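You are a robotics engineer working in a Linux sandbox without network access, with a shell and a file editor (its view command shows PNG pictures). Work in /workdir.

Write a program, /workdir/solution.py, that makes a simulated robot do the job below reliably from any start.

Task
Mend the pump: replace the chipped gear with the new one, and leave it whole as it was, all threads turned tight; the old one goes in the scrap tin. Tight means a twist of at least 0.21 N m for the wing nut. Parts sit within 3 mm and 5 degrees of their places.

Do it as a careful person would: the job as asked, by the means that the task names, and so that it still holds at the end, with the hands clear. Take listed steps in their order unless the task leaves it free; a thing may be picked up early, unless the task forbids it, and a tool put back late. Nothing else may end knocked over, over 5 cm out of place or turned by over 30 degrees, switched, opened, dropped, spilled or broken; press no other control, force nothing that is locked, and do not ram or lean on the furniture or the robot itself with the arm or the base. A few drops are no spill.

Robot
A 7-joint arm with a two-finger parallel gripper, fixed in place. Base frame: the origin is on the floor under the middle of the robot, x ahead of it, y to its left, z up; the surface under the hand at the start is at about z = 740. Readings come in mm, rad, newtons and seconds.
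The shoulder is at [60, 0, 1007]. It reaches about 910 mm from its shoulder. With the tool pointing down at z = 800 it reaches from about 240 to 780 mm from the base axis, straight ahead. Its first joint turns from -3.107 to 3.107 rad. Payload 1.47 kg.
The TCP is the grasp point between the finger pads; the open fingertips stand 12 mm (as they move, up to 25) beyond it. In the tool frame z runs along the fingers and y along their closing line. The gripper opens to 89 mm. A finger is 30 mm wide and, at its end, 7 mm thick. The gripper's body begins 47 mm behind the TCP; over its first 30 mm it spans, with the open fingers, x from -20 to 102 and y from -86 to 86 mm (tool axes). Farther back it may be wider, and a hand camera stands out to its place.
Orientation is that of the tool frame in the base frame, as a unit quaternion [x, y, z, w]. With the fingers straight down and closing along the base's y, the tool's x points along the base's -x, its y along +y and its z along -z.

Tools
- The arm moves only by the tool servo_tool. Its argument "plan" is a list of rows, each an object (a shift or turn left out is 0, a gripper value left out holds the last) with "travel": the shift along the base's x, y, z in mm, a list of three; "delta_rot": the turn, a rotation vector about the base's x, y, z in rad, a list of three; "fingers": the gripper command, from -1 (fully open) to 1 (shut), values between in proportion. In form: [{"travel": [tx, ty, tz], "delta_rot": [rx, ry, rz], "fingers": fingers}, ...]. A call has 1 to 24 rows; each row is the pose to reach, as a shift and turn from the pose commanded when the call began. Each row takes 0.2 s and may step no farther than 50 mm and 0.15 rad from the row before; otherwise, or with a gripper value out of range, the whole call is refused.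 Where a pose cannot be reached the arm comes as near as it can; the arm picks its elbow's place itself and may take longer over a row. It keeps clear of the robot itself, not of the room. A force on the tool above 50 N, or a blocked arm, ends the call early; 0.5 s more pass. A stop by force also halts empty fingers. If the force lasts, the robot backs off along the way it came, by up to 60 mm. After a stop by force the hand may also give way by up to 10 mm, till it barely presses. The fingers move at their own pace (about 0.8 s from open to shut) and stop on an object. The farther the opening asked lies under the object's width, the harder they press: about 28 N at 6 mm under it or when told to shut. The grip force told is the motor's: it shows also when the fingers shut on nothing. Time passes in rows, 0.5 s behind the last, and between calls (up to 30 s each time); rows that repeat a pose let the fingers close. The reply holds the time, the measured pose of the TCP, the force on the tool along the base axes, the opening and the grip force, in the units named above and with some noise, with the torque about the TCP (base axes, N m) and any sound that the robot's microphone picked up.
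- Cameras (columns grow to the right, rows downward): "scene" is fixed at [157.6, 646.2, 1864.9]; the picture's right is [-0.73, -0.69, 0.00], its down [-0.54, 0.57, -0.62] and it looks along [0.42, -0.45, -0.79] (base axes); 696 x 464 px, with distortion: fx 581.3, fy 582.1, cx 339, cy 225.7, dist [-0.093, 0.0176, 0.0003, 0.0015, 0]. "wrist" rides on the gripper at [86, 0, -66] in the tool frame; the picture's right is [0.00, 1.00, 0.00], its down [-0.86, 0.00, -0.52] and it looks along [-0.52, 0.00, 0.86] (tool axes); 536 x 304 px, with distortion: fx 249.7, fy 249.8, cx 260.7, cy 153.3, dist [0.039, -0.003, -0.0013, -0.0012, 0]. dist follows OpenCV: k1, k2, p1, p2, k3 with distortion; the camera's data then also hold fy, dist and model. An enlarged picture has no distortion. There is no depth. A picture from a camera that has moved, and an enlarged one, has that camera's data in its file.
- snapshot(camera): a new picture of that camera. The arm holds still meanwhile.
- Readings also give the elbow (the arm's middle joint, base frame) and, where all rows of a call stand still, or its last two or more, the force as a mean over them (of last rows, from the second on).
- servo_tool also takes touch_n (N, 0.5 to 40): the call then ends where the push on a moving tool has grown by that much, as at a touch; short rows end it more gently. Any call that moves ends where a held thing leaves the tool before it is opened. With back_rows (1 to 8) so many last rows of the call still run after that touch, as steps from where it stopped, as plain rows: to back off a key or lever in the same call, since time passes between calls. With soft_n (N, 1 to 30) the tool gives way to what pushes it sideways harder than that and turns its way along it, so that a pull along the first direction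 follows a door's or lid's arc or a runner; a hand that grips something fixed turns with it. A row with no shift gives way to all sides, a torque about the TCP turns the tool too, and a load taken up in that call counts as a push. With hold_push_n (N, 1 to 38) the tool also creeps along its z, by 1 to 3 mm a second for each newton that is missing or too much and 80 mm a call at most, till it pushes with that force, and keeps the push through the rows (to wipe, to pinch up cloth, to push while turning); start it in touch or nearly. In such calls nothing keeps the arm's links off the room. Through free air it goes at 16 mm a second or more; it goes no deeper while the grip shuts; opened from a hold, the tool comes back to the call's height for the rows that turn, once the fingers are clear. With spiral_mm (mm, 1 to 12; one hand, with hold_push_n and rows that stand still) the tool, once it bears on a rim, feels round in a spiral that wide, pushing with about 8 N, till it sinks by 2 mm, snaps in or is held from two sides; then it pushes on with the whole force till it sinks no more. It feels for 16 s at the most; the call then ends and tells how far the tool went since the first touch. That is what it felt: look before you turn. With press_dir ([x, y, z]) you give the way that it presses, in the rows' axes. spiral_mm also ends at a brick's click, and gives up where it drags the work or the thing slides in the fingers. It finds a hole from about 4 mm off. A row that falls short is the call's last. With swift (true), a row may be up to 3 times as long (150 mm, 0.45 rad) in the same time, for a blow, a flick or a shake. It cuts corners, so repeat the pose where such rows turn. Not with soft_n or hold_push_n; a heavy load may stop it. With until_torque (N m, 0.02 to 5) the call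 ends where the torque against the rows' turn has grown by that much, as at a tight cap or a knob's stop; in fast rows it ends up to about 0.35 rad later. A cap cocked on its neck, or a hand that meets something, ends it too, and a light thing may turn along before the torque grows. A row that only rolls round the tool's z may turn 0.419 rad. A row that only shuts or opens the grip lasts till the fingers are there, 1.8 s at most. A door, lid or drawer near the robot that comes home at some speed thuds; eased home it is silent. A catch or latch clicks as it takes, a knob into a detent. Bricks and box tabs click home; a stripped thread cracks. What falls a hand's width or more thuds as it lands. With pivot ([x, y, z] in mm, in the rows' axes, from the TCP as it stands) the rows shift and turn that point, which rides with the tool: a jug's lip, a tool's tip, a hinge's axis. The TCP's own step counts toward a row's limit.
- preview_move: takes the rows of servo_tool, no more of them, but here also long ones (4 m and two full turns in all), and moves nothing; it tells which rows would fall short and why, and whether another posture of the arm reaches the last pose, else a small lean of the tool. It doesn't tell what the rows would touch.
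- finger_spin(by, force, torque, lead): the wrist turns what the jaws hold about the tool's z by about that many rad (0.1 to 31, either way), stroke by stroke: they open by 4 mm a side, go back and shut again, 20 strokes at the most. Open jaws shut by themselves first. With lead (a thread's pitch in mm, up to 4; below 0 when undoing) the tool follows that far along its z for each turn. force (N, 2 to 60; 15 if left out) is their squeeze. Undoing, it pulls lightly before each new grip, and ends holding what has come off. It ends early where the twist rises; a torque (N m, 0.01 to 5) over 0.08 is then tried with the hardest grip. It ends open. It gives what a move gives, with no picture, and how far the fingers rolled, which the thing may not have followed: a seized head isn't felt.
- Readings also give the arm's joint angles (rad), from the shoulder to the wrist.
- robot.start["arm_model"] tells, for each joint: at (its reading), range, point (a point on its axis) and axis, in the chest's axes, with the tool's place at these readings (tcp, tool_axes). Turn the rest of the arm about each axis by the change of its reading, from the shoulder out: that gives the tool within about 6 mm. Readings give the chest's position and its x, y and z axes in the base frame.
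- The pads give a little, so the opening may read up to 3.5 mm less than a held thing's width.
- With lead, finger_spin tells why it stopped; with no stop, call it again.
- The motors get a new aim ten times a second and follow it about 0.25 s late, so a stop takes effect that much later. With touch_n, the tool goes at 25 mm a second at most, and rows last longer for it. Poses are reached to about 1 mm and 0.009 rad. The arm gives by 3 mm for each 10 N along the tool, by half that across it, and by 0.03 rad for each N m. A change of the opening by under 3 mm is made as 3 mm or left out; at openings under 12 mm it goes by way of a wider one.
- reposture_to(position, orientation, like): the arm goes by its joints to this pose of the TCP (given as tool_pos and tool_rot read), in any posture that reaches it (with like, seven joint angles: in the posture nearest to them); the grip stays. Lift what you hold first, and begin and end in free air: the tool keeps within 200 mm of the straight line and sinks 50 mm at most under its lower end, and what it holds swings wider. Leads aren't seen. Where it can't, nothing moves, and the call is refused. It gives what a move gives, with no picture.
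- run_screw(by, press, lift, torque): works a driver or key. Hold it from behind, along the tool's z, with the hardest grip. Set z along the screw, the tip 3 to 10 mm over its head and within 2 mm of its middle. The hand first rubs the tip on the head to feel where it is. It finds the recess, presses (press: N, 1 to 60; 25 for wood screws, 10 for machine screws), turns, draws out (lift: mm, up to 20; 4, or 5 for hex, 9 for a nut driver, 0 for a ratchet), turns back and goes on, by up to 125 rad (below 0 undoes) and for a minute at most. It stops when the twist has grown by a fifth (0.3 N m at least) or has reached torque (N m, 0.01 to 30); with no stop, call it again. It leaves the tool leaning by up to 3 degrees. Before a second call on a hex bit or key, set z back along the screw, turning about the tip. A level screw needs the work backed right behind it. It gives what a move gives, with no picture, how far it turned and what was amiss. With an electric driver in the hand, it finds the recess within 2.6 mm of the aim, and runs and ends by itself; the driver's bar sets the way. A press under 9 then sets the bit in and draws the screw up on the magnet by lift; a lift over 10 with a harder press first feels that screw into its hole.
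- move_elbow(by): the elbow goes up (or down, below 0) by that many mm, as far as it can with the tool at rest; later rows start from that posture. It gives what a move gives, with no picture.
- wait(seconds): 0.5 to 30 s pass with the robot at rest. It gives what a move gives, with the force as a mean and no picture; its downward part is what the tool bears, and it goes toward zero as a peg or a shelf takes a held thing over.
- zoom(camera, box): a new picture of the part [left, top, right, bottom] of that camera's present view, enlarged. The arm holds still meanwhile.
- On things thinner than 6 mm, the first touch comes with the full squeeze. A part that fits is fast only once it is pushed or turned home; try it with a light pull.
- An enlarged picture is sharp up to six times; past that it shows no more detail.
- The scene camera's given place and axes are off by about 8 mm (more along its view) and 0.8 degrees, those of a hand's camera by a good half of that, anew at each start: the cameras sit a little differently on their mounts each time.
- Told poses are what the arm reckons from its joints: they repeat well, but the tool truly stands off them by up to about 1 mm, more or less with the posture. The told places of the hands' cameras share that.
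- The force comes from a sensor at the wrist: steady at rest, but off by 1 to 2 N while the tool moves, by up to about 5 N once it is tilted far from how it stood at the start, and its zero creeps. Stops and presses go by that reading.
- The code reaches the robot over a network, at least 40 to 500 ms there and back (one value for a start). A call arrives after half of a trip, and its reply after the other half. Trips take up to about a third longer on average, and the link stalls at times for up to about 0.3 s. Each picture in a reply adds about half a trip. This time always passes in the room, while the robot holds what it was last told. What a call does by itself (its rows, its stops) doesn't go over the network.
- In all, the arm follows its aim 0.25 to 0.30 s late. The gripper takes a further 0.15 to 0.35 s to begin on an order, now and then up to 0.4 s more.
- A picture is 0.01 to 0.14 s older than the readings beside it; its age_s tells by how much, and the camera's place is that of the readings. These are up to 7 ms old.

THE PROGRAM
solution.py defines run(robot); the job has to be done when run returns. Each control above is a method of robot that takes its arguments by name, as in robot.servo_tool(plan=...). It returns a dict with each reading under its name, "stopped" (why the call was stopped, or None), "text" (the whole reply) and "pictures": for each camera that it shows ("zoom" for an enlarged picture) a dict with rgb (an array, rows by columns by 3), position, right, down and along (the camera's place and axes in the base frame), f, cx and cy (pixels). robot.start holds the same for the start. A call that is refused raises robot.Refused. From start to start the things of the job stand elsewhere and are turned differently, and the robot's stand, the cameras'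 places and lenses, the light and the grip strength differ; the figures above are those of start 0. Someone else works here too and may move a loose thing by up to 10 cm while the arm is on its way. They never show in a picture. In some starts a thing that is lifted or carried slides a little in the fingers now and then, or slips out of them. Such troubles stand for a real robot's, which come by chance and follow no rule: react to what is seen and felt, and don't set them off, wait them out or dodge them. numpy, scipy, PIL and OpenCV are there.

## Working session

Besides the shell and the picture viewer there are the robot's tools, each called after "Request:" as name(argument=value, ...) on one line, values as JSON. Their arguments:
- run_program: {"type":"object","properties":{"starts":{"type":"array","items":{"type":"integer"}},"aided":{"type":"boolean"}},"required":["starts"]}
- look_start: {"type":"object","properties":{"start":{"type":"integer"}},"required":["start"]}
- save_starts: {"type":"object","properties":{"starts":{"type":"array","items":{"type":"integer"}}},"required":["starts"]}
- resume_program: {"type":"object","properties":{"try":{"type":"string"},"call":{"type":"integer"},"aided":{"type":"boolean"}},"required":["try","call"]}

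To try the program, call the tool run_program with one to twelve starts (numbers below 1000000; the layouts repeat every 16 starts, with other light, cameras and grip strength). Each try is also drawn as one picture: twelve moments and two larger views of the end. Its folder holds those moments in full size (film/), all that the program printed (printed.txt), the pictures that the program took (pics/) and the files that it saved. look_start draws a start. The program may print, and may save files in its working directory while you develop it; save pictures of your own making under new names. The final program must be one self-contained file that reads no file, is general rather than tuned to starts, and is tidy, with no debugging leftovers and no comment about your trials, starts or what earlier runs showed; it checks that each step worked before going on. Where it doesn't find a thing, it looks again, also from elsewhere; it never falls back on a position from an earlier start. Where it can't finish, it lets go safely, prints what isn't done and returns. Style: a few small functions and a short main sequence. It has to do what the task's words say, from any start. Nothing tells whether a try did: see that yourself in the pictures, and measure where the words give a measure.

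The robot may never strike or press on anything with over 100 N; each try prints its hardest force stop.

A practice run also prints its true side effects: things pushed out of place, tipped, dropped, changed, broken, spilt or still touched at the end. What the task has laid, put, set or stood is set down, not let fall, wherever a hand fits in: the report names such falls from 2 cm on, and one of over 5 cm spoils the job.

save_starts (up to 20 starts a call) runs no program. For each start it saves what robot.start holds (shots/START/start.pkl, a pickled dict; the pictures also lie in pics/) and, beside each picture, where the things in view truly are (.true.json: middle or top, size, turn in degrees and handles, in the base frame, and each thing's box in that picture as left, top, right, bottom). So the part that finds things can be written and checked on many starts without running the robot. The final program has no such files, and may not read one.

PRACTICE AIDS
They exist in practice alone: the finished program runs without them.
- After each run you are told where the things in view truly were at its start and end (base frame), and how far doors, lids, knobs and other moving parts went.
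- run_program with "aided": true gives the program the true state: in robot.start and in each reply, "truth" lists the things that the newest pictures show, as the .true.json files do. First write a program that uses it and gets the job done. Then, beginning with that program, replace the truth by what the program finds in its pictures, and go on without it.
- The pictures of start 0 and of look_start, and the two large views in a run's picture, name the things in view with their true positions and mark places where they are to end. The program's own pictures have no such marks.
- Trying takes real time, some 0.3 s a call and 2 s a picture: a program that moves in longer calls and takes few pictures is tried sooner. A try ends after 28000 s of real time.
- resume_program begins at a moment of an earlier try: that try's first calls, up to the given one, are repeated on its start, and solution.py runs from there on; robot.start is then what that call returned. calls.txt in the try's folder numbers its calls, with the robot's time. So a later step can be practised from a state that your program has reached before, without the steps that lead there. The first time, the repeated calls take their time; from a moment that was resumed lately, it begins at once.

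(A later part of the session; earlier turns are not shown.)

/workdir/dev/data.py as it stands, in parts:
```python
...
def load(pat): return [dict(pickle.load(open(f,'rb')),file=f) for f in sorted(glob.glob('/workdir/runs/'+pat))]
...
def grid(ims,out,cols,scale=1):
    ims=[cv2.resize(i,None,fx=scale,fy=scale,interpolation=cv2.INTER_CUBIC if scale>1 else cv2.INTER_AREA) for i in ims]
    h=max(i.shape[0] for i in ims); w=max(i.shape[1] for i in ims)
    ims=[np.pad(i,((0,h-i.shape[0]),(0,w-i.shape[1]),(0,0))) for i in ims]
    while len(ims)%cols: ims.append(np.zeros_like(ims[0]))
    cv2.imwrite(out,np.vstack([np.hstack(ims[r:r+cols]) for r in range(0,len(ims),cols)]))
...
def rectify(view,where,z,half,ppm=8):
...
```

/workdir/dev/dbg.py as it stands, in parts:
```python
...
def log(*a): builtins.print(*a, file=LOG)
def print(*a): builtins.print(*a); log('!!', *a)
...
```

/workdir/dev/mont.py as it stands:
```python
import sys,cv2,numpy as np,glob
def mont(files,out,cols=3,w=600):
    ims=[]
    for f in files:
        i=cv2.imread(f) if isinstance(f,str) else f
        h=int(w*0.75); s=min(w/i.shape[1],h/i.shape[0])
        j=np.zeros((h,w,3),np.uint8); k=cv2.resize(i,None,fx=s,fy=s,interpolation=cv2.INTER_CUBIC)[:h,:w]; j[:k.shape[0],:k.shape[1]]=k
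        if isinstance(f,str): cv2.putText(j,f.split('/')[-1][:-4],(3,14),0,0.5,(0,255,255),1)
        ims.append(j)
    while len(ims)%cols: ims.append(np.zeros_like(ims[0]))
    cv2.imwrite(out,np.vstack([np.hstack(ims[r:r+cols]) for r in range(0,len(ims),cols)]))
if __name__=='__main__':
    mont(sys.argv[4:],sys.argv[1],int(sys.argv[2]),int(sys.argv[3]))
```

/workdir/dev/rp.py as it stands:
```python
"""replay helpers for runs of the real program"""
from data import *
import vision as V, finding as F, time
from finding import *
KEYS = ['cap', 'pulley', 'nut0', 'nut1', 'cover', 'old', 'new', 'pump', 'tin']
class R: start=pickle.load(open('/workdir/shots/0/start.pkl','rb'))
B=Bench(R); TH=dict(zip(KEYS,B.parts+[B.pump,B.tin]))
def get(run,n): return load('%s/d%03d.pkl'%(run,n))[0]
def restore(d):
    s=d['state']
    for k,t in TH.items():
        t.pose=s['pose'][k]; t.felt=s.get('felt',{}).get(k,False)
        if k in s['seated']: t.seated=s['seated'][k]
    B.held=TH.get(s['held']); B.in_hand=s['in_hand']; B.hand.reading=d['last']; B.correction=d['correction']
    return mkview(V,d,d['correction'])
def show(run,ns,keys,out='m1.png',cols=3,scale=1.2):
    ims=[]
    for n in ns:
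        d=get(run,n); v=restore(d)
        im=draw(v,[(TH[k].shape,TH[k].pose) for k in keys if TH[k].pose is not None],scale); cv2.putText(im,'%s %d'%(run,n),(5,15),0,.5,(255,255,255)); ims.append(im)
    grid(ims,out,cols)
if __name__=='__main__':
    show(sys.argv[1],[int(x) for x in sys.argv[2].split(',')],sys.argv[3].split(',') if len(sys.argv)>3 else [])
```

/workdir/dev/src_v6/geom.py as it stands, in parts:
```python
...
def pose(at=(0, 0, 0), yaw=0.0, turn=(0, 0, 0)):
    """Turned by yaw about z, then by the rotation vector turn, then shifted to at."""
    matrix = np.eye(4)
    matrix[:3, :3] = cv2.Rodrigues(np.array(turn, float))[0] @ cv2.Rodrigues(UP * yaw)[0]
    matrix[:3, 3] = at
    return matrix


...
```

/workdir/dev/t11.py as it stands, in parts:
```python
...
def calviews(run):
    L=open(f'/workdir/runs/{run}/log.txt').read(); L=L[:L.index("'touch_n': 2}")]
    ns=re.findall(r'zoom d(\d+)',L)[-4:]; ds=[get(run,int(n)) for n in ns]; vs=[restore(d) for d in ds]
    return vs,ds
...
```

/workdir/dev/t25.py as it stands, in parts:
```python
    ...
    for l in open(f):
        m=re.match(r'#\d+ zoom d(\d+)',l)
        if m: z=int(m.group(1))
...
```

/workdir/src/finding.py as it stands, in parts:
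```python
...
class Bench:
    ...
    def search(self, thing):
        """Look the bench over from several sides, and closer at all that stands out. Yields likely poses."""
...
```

View /workdir/dev/m1.png

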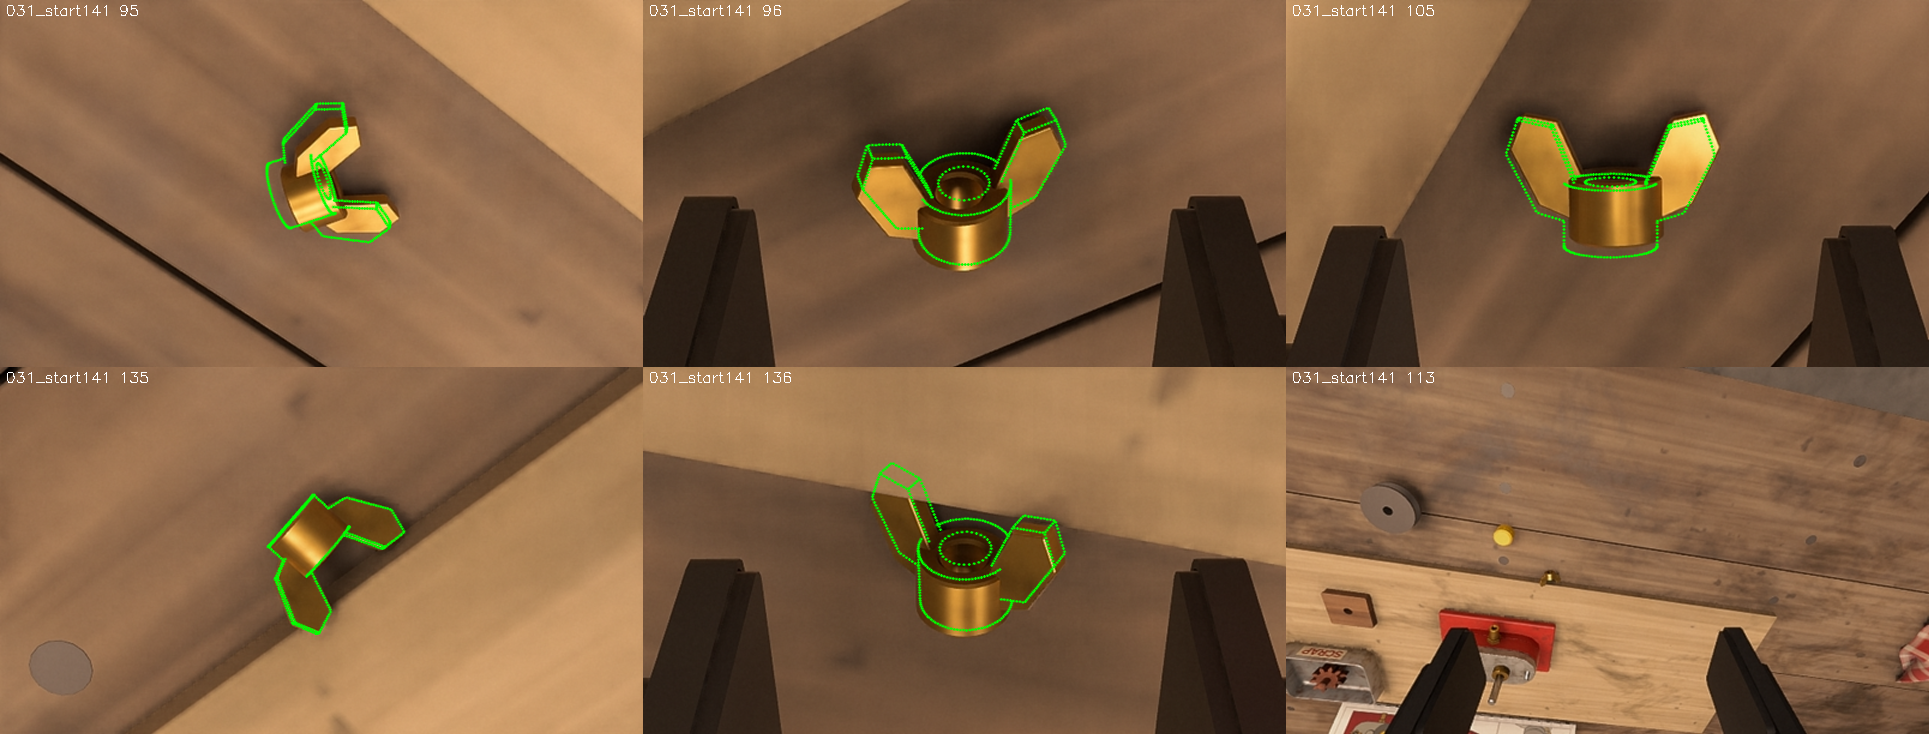

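```bash
cd /workdir; python - <<'EOF'
import json,glob
seen=set()
for s in range(16):
    out={}
    for f in glob.glob(f'shots/{s}/**/*.true.json',recursive=True):
        d=json.load(open(f)); 
        for t in (d if isinstance(d,list) else d.get('things',d)):
            out[t['name']]=t
    b=out.get('pump parts board'); p=out.get('pump cover')
    print(s, b and {k:b[k] for k in b if k not in('box','name')}, p and p['centre'])
    seen|=set(out)
print(seen)
EOF
sed -n "/===== survey/,/===== take_off/p" runs/031_start141/log.txt | grep -E "zoom" | head -3; cat dev/data.py | head -60
```

```text
0 {'centre': [625.0, 180.0, 751.0], 'size': [780.0, 310.0, 22.0], 'yaw': -90.0, 'tilt': 0, 'foot_top_z': [740.0, 762.0]} [585.0, 180.0, 804.0]
1 None [635.0, 230.0, 804.0]
2 None [585.0, 280.0, 804.0]
3 None [585.0, 180.0, 804.0]
4 None [585.0, 280.0, 804.0]
5 None [585.0, 180.0, 804.0]
6 None [685.0, 230.0, 804.0]
7 None [685.0, 230.0, 804.0]
8 {'centre': [675.0, 280.0, 751.0], 'size': [780.0, 310.0, 22.0], 'yaw': -90.0, 'tilt': 0, 'foot_top_z': [740.0, 762.0]} [635.0, 280.0, 804.0]
9 None [585.0, 130.0, 804.0]
10 None [585.0, 180.0, 804.0]
11 None [585.0, 280.0, 804.0]
12 None [635.0, 330.0, 804.0]
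13 None [735.0, 130.0, 804.0]
14 {'centre': [625.0, 130.0, 751.0], 'size': [780.0, 310.0, 22.0], 'yaw': -90.0, 'tilt': 0, 'foot_top_z': [740.0, 762.0]} [585.0, 130.0, 804.0]
15 None [585.0, 280.0, 804.0]
{'new gear', 'pump cover', 'yellow shaft cap', 'pump body', 'tin', 'belt pulley', 'khaki work shorts', 'wing nut', 'pump parts board', 'scrap tin'}
#29 zoom d015
#31 zoom d016
#33 zoom d017
import pickle,glob,numpy as np,cv2,sys
sys.path.insert(0,'/workdir/dev')
from mont import mont
def load(pat): return [dict(pickle.load(open(f,'rb')),file=f) for f in sorted(glob.glob('/workdir/runs/'+pat))]
def bgr(d): return d['pic']['rgb'][...,::-1].copy()
def grid(ims,out,cols,scale=1):
    ims=[cv2.resize(i,None,fx=scale,fy=scale,interpolation=cv2.INTER_CUBIC if scale>1 else cv2.INTER_AREA) for i in ims]
    h=max(i.shape[0] for i in ims); w=max(i.shape[1] for i in ims)
    ims=[np.pad(i,((0,h-i.shape[0]),(0,w-i.shape[1]),(0,0))) for i in ims]
    while len(ims)%cols: ims.append(np.zeros_like(ims[0]))
    cv2.imwrite(out,np.vstack([np.hstack(ims[r:r+cols]) for r in range(0,len(ims),cols)]))
sys.path.insert(0,'/workdir/src')
from scipy.spatial.transform import Rotation
def toolpose(last):
    T=np.eye(4); T[:3,:3]=Rotation.from_quat(last['tool_rot']).as_matrix(); T[:3,3]=last['tool_pos']; return T
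def undist(pic):
    if pic.get('dist') is None: return pic
    K=np.array([[pic['f'],0,pic['cx']],[0,pic['fy'],pic['cy']],[0,0,1]]); K2=K.copy(); K2[1,1]=pic['f']
    return dict(pic,rgb=cv2.undistort(pic['rgb'],K,np.array(pic['dist']),None,K2),dist=None)
def mkview(V,d,mount=None):
    p=undist(d['pic']); v=V.View(V.tones_of(p['rgb']),V.camera_pose(p)@(np.eye(4) if mount is None else mount),p['f'],(p['cx'],p['cy']),V.fingers(toolpose(d['last']),d['last']['finger_gap'])); v.picture=p; v.tool=toolpose(d['last']); return v
def draw(view,items,scale=2,blockers=()):
    im=cv2.resize(view.picture['rgb'][...,::-1],None,fx=scale,fy=scale,interpolation=cv2.INTER_CUBIC)
    for shape,where in items:
        _,px,_=view.edges(shape,where,4000)
        for u,v in (px+.5)*scale-.5: cv2.circle(im,(int(round(u*4)),int(round(v*4))),3,(0,255,0),-1,cv2.LINE_AA,2)
    return im
def tr(d,name): return [t for t in d['truth'] if t['name']==name]
def rectify(view,where,z,half,ppm=8):
    x,y=np.meshgrid(np.arange(-half[0]*ppm,half[0]*ppm)/ppm,np.arange(-half[1]*ppm,half[1]*ppm)/ppm)
    P=np.stack([x,y,np.full_like(x,z)],-1)@where[:3,:3].T+where[:3,3]
    im=cv2.remap(view.picture['rgb'][...,::-1].copy(),view.project(P).astype(np.float32),None,cv2.INTER_CUBIC)
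    g=im.copy()
    for k in range(-half[0]//5*5,half[0],5): cv2.line(g,(int((k+half[0])*ppm),0),(int((k+half[0])*ppm),9999),(255,255,0) if k%10==0 else (255,0,0),1); cv2.putText(im,str(k),(int((k+half[0])*ppm),12),0,.35,(255,255,255)) if k%10==0 else 0
    for k in range(-half[1]//5*5,half[1],5): cv2.line(g,(0,int((k+half[1])*ppm)),(9999,int((k+half[1])*ppm)),(255,255,0) if k%10==0 else (255,0,0),1); cv2.putText(im,str(k),(0,int((k+half[1])*ppm)),0,.35,(255,255,255)) if k%10==0 else 0
    return cv2.addWeighted(im,.75,g,.25,0)
```

```bash
cd /workdir; n=$(grep -n "wing nut slipped" runs/031_start134/log.txt | head -1 | cut -d: -f1); sed -n "$((n-2)),\$p" runs/031_start134/log.txt | grep -E "GRIP|BUMP|touch_n': 5|REFINE2|OFF [3-9]|!!|SPOT|=====|INHAND" | cut -c1-170 | sed 's/ j .*//; s/T: \[[^]]*\]; //' | head -80
```

```text
!! Setback: the wing nut slipped out of the fingers.
    GRIP proper w 29.2 tip [-0.  0. 20.] line [-1. -0.  0.] lean 0 0.0s
    REFINE2 0.52 wing nut at [622.2  83.6 757.1] yaw 97.2 tilt 119.0
#394  {'touch_n': 5} 926.0; p: [631.6, 85.5, 785.4]; F: [-1.3, 0.5, 1.1]; gap: 45.2; gf: 0.0; stopped in row 6: touch; online yaw -171 lean 0
    BUMP [array([-15.,  35.,  42.])]
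!! Setback: something is in the way at the wing nut.
    GRIP proper w 29.2 tip [-0.  0. 20.] line [-1. -0.  0.] lean 0 0.3s
    REFINE2 0.53 wing nut at [622.3  83.6 757.3] yaw 97.3 tilt 119.3
#407  {'touch_n': 5} 959.0; p: [631.9, 85.2, 785.5]; F: [-1.7, 0.6, 1.3]; gap: 45.2; gf: 0.1; stopped in row 6: touch; online yaw -172 lean 0
    BUMP [array([-8., 32., 41.])]
!! Setback: something is in the way at the wing nut.
    GRIP rough w 16.0 tip [ 9.  3. 13.] line [ 0.7 -0.4 -0.6] lean 0 0.4s
    REFINE2 0.54 wing nut at [622.3  83.2 758.2] yaw 98.5 tilt 119.1
#419  {'touch_n': 5} 981.6; p: [626.3, 92.9, 784.6]; F: [-0.7, 0.2, 0.0]; gap: 31.6; gf: 0.0 yaw -307 lean 0
    INHAND [15.5  2.  21.5] pitch -128.3 wing nut at [622.1  83.  791.3] yaw 98.1 tilt 119.4
    SPOT [485. 308. 747.] 0.0s
!! Setback: the wing nut slipped out of the fingers.
    GRIP proper w 29.2 tip [ 0. -1. 20.] line [-1. -0. -0.] lean 0 0.0s
    REFINE2 0.53 wing nut at [506.6 330.1 745. ] yaw 111.0 tilt 118.0
#458  {'touch_n': 5} 1049.0; p: [515.7, 334.1, 764.0]; F: [-0.8, 0.5, 0.1]; gap: 44.8; gf: 0.1 yaw -154 lean 0
    INHAND [-18.5   0.1  15.5] pitch 117.8 wing nut at [506.1 329.4 777.6] yaw 110.4 tilt 117.8
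    SPOT [515. 348. 747.] 0.0s
    GRIP proper w 28.5 tip [ 2. -6. 19.] line [-1.  -0.3  0. ] lean 0 0.0s
    REFINE2 0.55 wing nut at [512.8 346.9 746.2] yaw -170.8 tilt 89.9
#473  {'touch_n': 5} 1080.0; p: [508.2, 355.8, 765.2]; F: [-1.2, 0.3, 0.2]; gap: 44.0; gf: 0.1 yaw -63 lean 0
    OFF 4.7 [1.6 1.5 4.2]
!! Setback: the fingers missed the wing nut.
    GRIP proper w 3.2 tip [ 0.  0. 11.] line [-0.  1.  0.] lean 0 0.0s
    REFINE2 0.63 wing nut at [524.2 331.9 747.9] yaw 142.5 tilt 0.0
#486  {'touch_n': 5} 1107.0; p: [524.2, 332.2, 775.0]; F: [-1.0, 0.4, 0.1]; gap: 18.8; gf: 0.0 yaw -217 lean 0
    INHAND [ 0.  -0.1 36. ] pitch 0.0 wing nut at [524.1 331.6 781. ] yaw 144.2 tilt 0.0
!! Setback: the wing nut slipped out of the fingers.
    GRIP proper w 29.2 tip [-0.  0. 20.] line [-1. -0. -0.] lean 0 0.0s
    REFINE2 0.57 wing nut at [577.7 315.5 757.3] yaw 42.8 tilt 119.5
#512  {'touch_n': 5} 1167.9; p: [584.4, 308.1, 777.4]; F: [-1.1, 0.2, 0.2]; gap: 44.8; gf: 0.2 yaw -226 lean 0
    INHAND [-18.3  -0.5  16. ] pitch 118.4 wing nut at [577.3 316.4 789.8] yaw 44.5 tilt 118.6
    SPOT [505. 338. 747.] 0.0s
    GRIP proper w 28.5 tip [-2. -6. 19.] line [-1.   0.3 -0. ] lean 0 0.0s
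    REFINE2 0.54 wing nut at [505.7 340.4 746.8] yaw -100.2 tilt 90.3
#530  {'touch_n': 5} 1207.1; p: [496.8, 345.2, 765.8]; F: [-1.2, 0.5, 0.4]; gap: 44.8; gf: 0.1 yaw -29 lean 0
    OFF 5.1 [1.6 1.4 4.6]
!! Setback: the fingers missed the wing nut.
    GRIP proper w 3.2 tip [ 0.  0. 11.] line [-0.  1.  0.] lean 0 0.0s
    REFINE2 0.60 wing nut at [520.6 330.8 749.1] yaw -62.4 tilt 0.0
#546  {'touch_n': 5} 1247.3; p: [520.7, 330.8, 776.4]; F: [-1.1, 0.2, 0.5]; gap: 19.6; gf: 0.1 yaw -63 lean 0
    INHAND [-0.2  0.5 37.4] pitch 0.0 wing nut at [520.8 330.3 780.7] yaw -61.2 tilt 0.1
    INHAND [ 0.   0.1 36.9] pitch 0.0 wing nut at [686.8 281.7 876.2] yaw 90.0 tilt 0.1
    OFF 3.8 [ 0.4 -0.6 -3.7]
===== put_on pulley
    GRIP proper w 56.0 tip [ 0.  0. 12.] line [-0. -1.  0.] lean 0 0.1s
    REFINE2f 0.43 pulley at [485.6  98.1 753.4] yaw 90.0 tilt 0.0
#610  {'touch_n': 5} 1424.0; p: [485.1, 98.1, 773.5]; F: [-1.6, 0.5, 0.0]; gap: 72.0; gf: 0.0 yaw -90 lean 0
    INHAND [-0.1  0.3 33.8] pitch 0.0 pulley at [485.2  98.2 786.7] yaw 90.6 tilt 0.4
    INHAND [ 0.4  0.2 33.9] pitch 0.0 pulley at [685.8 247.9 879.5] yaw 89.6 tilt 0.3
===== put_on shaft cap
    GRIP proper w 21.6 tip [0. 0. 3.] line [ 0. -1.  0.] lean 0 0.1s
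    REFINE2f 0.64 shaft cap at [515.1 217.3 747. ] yaw 89.9 tilt 0.0
#633  {'touch_n': 5} 1466.6; p: [514.4, 217.4, 766.7]; F: [-1.1, 0.5, 0.1]; gap: 37.6; gf: 0.1 yaw -90 lean 0
    INHAND [ 0.1  0.4 27.9] pitch 0.0 shaft cap at [515.4 217.6 779.6] yaw 90.7 tilt 0.2
    INHAND [ 0.1  0.1 27.3] pitch 0.0 shaft cap at [685.9 247.3 874.7] yaw 89.0 tilt 0.3
===== free_hand
!! The pump is mended.
```

```bash
cd /workdir; python - <<'EOF'
import glob,re,collections
for f in sorted(glob.glob('runs/0[23]*/log.txt')):
    L=open(f).read().split('\n')
    for i,l in enumerate(L):
        if 'GRIP proper w 28.5' in l:
            res=None
            for j in range(i+1,min(i+22,len(L))):
                if L[j].startswith('!!') or 'INHAND' in L[j]: res=L[j].strip()[:52]; break
            gap=[re.search(r'gap: ([\d.]+)',x).group(1) for x in L[i:j] if re.search(r'gf: 2',x)]
            print(f[5:-8],l.strip()[19:62],gap[:1],res)
EOF
```

```text
026_start104 tip [ 2. -6. 19.] line [-0.9 -0.3  0. ] lea ['15.2'] !! Setback: the fingers missed the wing nut.
026_start104 tip [-2. -6. 19.] line [-0.9  0.3 -0. ] lea ['13.9'] !! Setback: the fingers missed the wing nut.
026_start104 tip [-2. -6. 19.] line [-0.9  0.3 -0. ] lea ['13.2'] !! Setback: the fingers missed the wing nut.
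026_start104 tip [ 2. -6. 19.] line [-0.9 -0.3 -0. ] lea ['12.9'] !! Setback: the fingers missed the wing nut.
026_start105 tip [ 2. -6. 19.] line [-0.9 -0.3 -0. ] lea ['29.3'] INHAND [-19.2  -0.1  18.2] pitch 90.6 wing nut at [5
026_start105 tip [ 2. -6. 19.] line [-0.9 -0.3  0. ] lea ['29.6'] INHAND [-19.    0.2  18.4] pitch 90.6 wing nut at [4
026_start106 tip [-1. -6. 19.] line [-1.   0.1 -0. ] lea ['29.2'] INHAND [-20.3   0.4  19.3] pitch 90.2 wing nut at [4
026_start108 tip [-2. -6. 19.] line [-0.9  0.3 -0. ] lea ['29.3'] INHAND [-19.6  -0.4  18.7] pitch 89.7 wing nut at [5
026_start109 tip [-2. -5. 19.] line [-0.9  0.4  0. ] lea ['29.5'] INHAND [-19.5  -0.1  19. ] pitch 90.7 wing nut at [6
026_start109 tip [-1. -2.  6.] line [ 1.  -0.3 -0. ] lea ['12.7'] !! Setback: the fingers missed the wing nut.
026_start109 tip [-1. -2. 10.] line [ 1.  -0.3  0. ] lea ['15.1'] !! Setback: the fingers missed the wing nut.
026_start109 tip [ 2. -5. 19.] line [-0.9 -0.3  0. ] lea ['29.3'] INHAND [-20.3   0.3  18.6] pitch 90.9 wing nut at [5
031_start134 tip [ 2. -6. 19.] line [-1.  -0.3  0. ] lea ['12.8'] !! Setback: the fingers missed the wing nut.
031_start134 tip [-2. -6. 19.] line [-1.   0.3 -0. ] lea ['13.2'] !! Setback: the fingers missed the wing nut.
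031_start141 tip [-2. -6. 19.] line [-1.   0.3  0. ] lea [] !! Setback: something is in the way at the wing nut.
031_start141 tip [-1. -2. 16.] line [-1.   0.3  0. ] lea ['16.3'] !! Setback: the fingers missed the wing nut.
031_start141 tip [ 4. -6. 19.] line [-0.9 -0.5 -0. ] lea [] !! Setback: something is in the way at the wing nut.
031_start141 tip [ 1. -2. 19.] line [-0.9 -0.5 -0. ] lea [] !! Setback: something is in the way at the wing nut.
```

```bash
cd /workdir/dev; export PYTHONDONTWRITEBYTECODE=1; cat > t27.py <<'EOF'
from rp import *
import re,glob
def survey_ns(run):
    L=open(f'/workdir/runs/{run}/log.txt').read(); L=L[L.index('===== survey'):]
    return [int(x) for x in re.findall(r'zoom d(\d+)',L)[:2]]
if __name__=='__main__':
    ims=[]
    for run in ('031_start141','031_start134','031_start139','031_start142','030_start130','030_start129'):
        for n in survey_ns(run)[1:]:
            d=get(run,n); v=restore(d)
            im=rectify(v,B.pump.pose@pose((-150,40,0)),10,(110,90),2.8); cv2.putText(im,run,(5,495),0,.5,(255,255,255)); ims.append(im)
    grid(ims,'m1.png',3)
EOF
python t27.py
```

```text
(no output)
```

View /workdir/dev/m1.png

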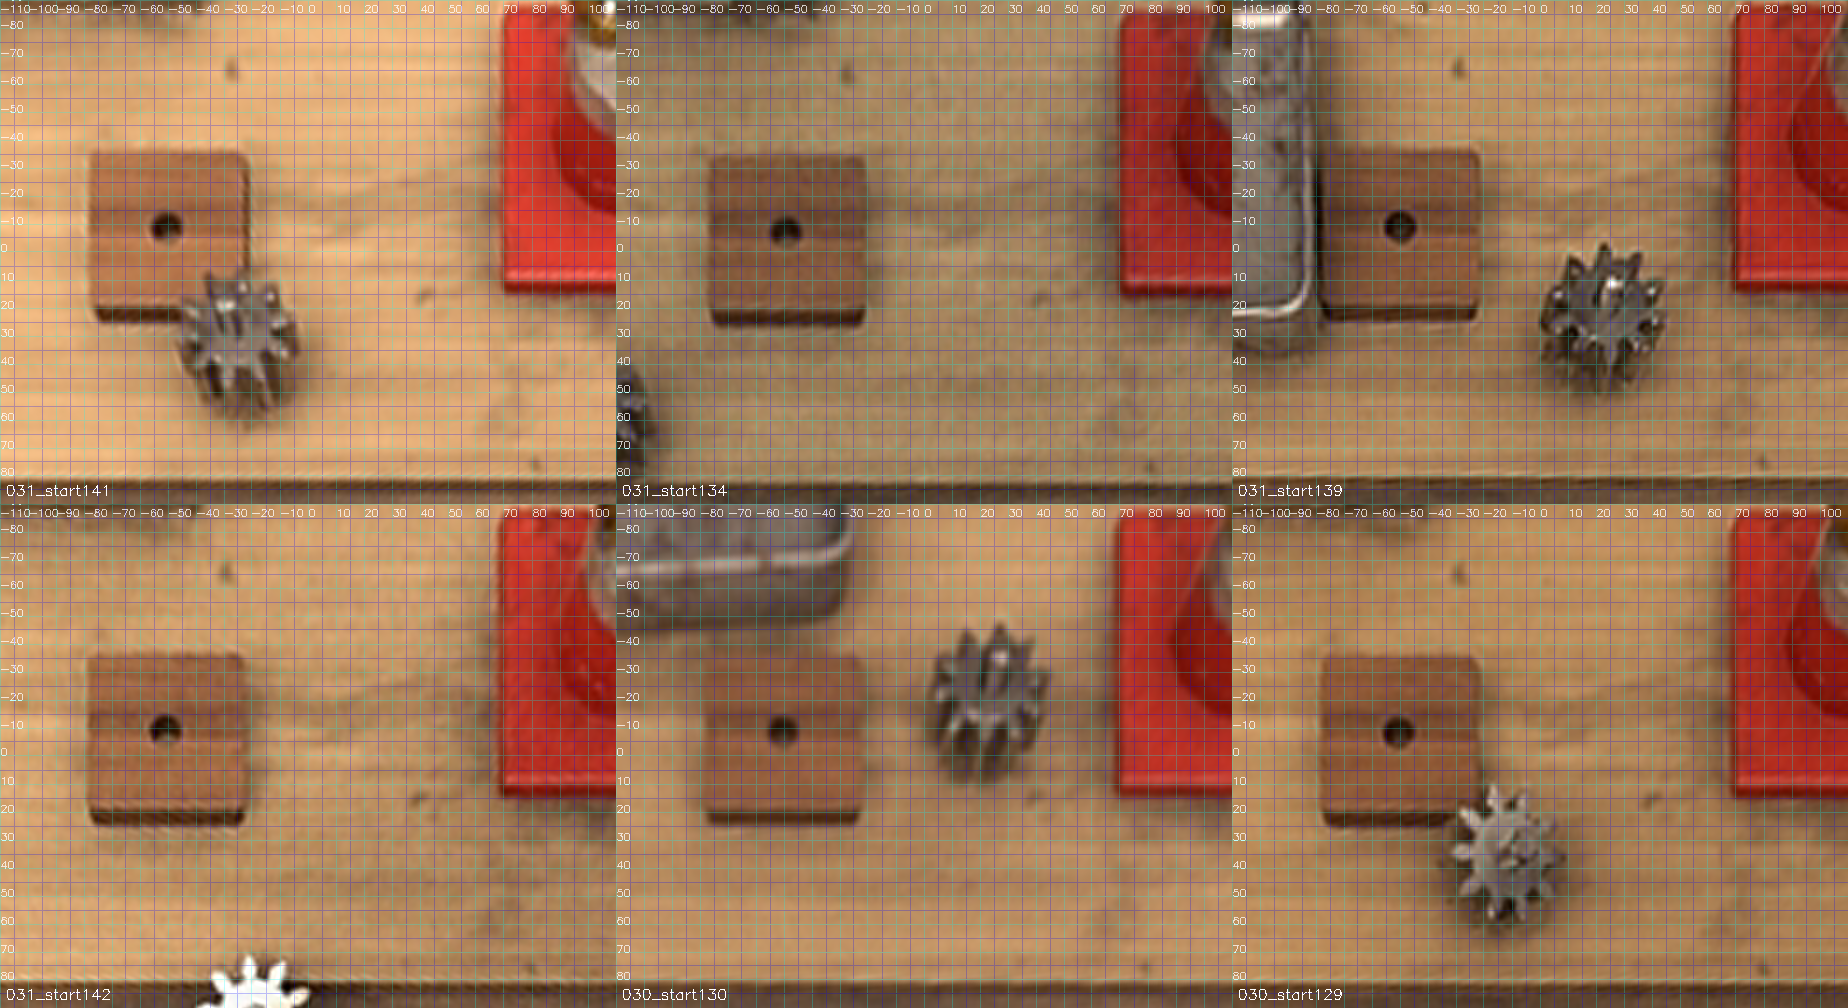

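```bash
cd /workdir; python - <<'EOF'
import glob,re,collections
for f in sorted(glob.glob('runs/0[23]*/log.txt')):
    L=open(f).read().split('\n')
    for i,l in enumerate(L):
        if 'GRIP proper w 28.5' in l:
            for j in range(i+1,min(i+22,len(L))):
                if L[j].startswith('!!') or 'INHAND' in L[j]: break
            k=[n for n in range(i,j) if 'gf: 2' in L[n]]
            if not k: continue
            r2=[x for x in L[i:j] if 'REFINE2' in x][0]
            g=lambda x:re.sub(r' j .*','',x[x.index('p: '):]).replace('; ',' ')
            print(f[5:-8],l.strip()[19:36],r2[29:].strip()[:110]); print('      ',g(L[k[0]-1])[:24],'->',g(L[k[0]]))
            nxt=[x for x in L[j:j+40] if 'RECOG 0.[4-9]' and re.search(r'(RECOG|REFINE1) 0\.[4-9].* wing nut at',x)]
            if L[j].startswith('!!') and nxt: print('       then',nxt[0][nxt[0].index('wing nut at'):][12:70])
EOF
```

```text
026_start104 tip [ 2. -6. 19.] [548.9 126.8 759.5] yaw 157.2 tilt 90.3 | err [ 0.9 -0.2  1.5] yaw 176.0 tilt 90
       p: [549.8, 136.7, 778.6] -> p: [548.9, 138.5, 784.7] F: [-5.8, 1.3, 12.4] T: [-0.15, 0.44, -0.07] gap: 15.2 gf: 27.8 yaw -93 lean 0
       then [550.9 138.5 756.9] yaw -142.6 tilt 117.8 | err [-0.1 -0.5
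026_start104 tip [-2. -6. 19.] [460.5 424.9 747.1] yaw 110.0 tilt 90.1 | err [ 0.5 -0.1  1.1] yaw 90.0 tilt 90
       p: [470.8, 425.2, 766.3] -> p: [473.6, 424.7, 772.7] F: [1.0, -3.4, 10.2] T: [-0.29, 0.18, 0.04] gap: 13.9 gf: 27.8 yaw -179 lean 0
       then [470.8 432.2 744.9] yaw 69.2 tilt 118.5 | err [ 0.8  0.2 -
026_start104 tip [-2. -6. 19.] [482.8 476.7 748.2] yaw -160.5 tilt 89.1 | err [0.8 0.7 2.2] yaw 180.0 tilt 90
       p: [482.8, 486.8, 768.0] -> p: [484.9, 487.7, 772.0] F: [2.0, 0.9, 5.7] T: [-0.11, 0.05, 0.01] gap: 13.2 gf: 27.5 yaw -90 lean 0
       then [475.2 482.8 745.7] yaw 167.0 tilt 117.9 | err [ 0.2 -0.2 
026_start104 tip [ 2. -6. 19.] [472.8 475.2 747.7] yaw 11.1 tilt 89.2 | err [0.8 0.2 1.7] yaw 30.0 tilt 90
       p: [478.2, 466.5, 766.7] -> p: [479.4, 468.0, 770.9] F: [1.5, 1.0, 5.7] T: [-0.07, 0.1, -0.01] gap: 12.9 gf: 27.5 yaw -239 lean 0
       then [463.8 489.9 750.7] yaw 150.1 tilt 0.0 | err [-0.2  0.9  1
026_start105 tip [ 2. -6. 19.] [589.  273.4 758.1] yaw 160.6 tilt 89.9 | err [ 0.  -0.6  0.1] yaw 0.0 tilt 90
       p: [589.1, 283.3, 776.8] -> p: [589.1, 283.3, 777.1] F: [-0.2, -0.3, 0.8] T: [0.05, -0.05, -0.03] gap: 29.3 gf: 28.0 yaw -91 lean 0
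026_start105 tip [ 2. -6. 19.] [409.6 -16.6 746.5] yaw -169.5 tilt 91.2 | err [-0.4 -0.6  0.5] yaw 30.0 tilt 90
       p: [404.3, -8.5, 765.3]  -> p: [404.2, -8.5, 765.3] F: [-0.2, 0.0, 0.1] T: [0.0, -0.01, -0.03] gap: 29.6 gf: 27.6 stops so far: 1, the hardest at 50 N yaw -60 lean 0
026_start106 tip [-1. -6. 19.] [494.6  34.8 758.2] yaw -133.2 tilt 90.7 | err [-0.4  1.8  0.2] yaw -150.0 tilt 90
       p: [489.9, 43.2, 777.8]  -> p: [489.9, 43.2, 777.7] F: [0.0, -0.2, 0.2] T: [0.06, -0.01, 0.01] gap: 29.2 gf: 27.9 yaw -58 lean 0
026_start108 tip [-2. -6. 19.] [550.8 235.3 756.3] yaw 9.6 tilt 88.7 | err [-2.2  0.3 -1.7] yaw 171.0 tilt 90
       p: [549.1, 225.6, 775.4] -> p: [549.1, 225.5, 776.5] F: [0.6, 1.1, 2.4] T: [-0.08, -0.01, 0.0] gap: 29.3 gf: 27.6 yaw -280 lean 0
026_start109 tip [-2. -5. 19.] [695.6 265.5 758.1] yaw -105.7 tilt 90.7 | err [-0.4  0.5  0.1] yaw -126.0 tilt 90
       p: [687.7, 271.4, 776.9] -> p: [687.7, 271.4, 776.8] F: [0.9, 0.0, 0.3] T: [-0.01, 0.11, 0.02] gap: 29.5 gf: 27.4 yaw -35 lean 0
026_start109 tip [-1. -2.  6.] [733.2 295.1 757.4] yaw -112.4 tilt 90.2 | err [-0.8  1.1 -0.6] yaw -130.0 tilt 90
       p: [730.4, 297.4, 778.9] -> p: [731.3, 298.8, 782.7] F: [0.7, 0.8, 4.6] T: [0.02, 0.04, 0.01] gap: 12.7 gf: 27.9 yaw -219 lean 14
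       then [725.5 293.8 756. ] yaw -156.9 tilt 117.9 | err [-0.5  0.8
026_start109 tip [-1. -2. 10.] [729.7 296.8 758. ] yaw -97.9 tilt 89.4 | err [-0.3  0.8 -0. ] yaw -116.0 tilt 90
       p: [722.3, 299.5, 779.5] -> p: [723.9, 300.3, 783.5] F: [-0.2, -0.4, 4.2] T: [-0.01, 0.03, 0.01] gap: 15.1 gf: 27.8 yaw -205 lean 15
       then [724.4 298.8 758.7] yaw -157.1 tilt 121.0 | err [-0.6  0.8
026_start109 tip [ 2. -5. 19.] [581.5 355.3 745.4] yaw 56.4 tilt 90.9 | err [-0.5  1.3 -0.6] yaw 75.0 tilt 90
       p: [591.5, 352.2, 763.8] -> p: [591.7, 352.4, 764.8] F: [0.9, 0.3, 1.6] T: [0.01, 0.07, 0.03] gap: 29.3 gf: 27.9 yaw -196 lean 0
031_start134 tip [ 2. -6. 19.] [512.8 346.9 746.2] yaw -170.8 tilt 89.9
       p: [508.2, 355.8, 765.2] -> p: [509.8, 357.2, 769.5] F: [-1.4, 0.1, 6.0] T: [-0.06, -0.19, -0.01] gap: 12.8 gf: 27.7 yaw -63 lean 0
       then [524.9 331.4 748.2] yaw 142.5 tilt 0.0
031_start134 tip [-2. -6. 19.] [505.7 340.4 746.8] yaw -100.2 tilt 90.3
       p: [496.8, 345.2, 765.8] -> p: [498.6, 346.7, 770.5] F: [-1.0, 0.8, 6.0] T: [-0.04, -0.26, 0.01] gap: 13.2 gf: 28.2 yaw -29 lean 0
       then [520.8 330.9 747.6] yaw 117.6 tilt 0.0
031_start141 tip [-1. -2. 16.] [587.6 259.5 747.5] yaw 77.8 tilt 90.2
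       p: [587.8, 259.2, 769.3] -> p: [589.4, 258.7, 773.5] F: [-1.1, -1.5, 5.6] T: [-0.13, 0.1, -0.01] gap: 16.3 gf: 27.8 yaw -211 lean 15
       then [595.2 254.9 746. ] yaw 32.3 tilt 117.4
```

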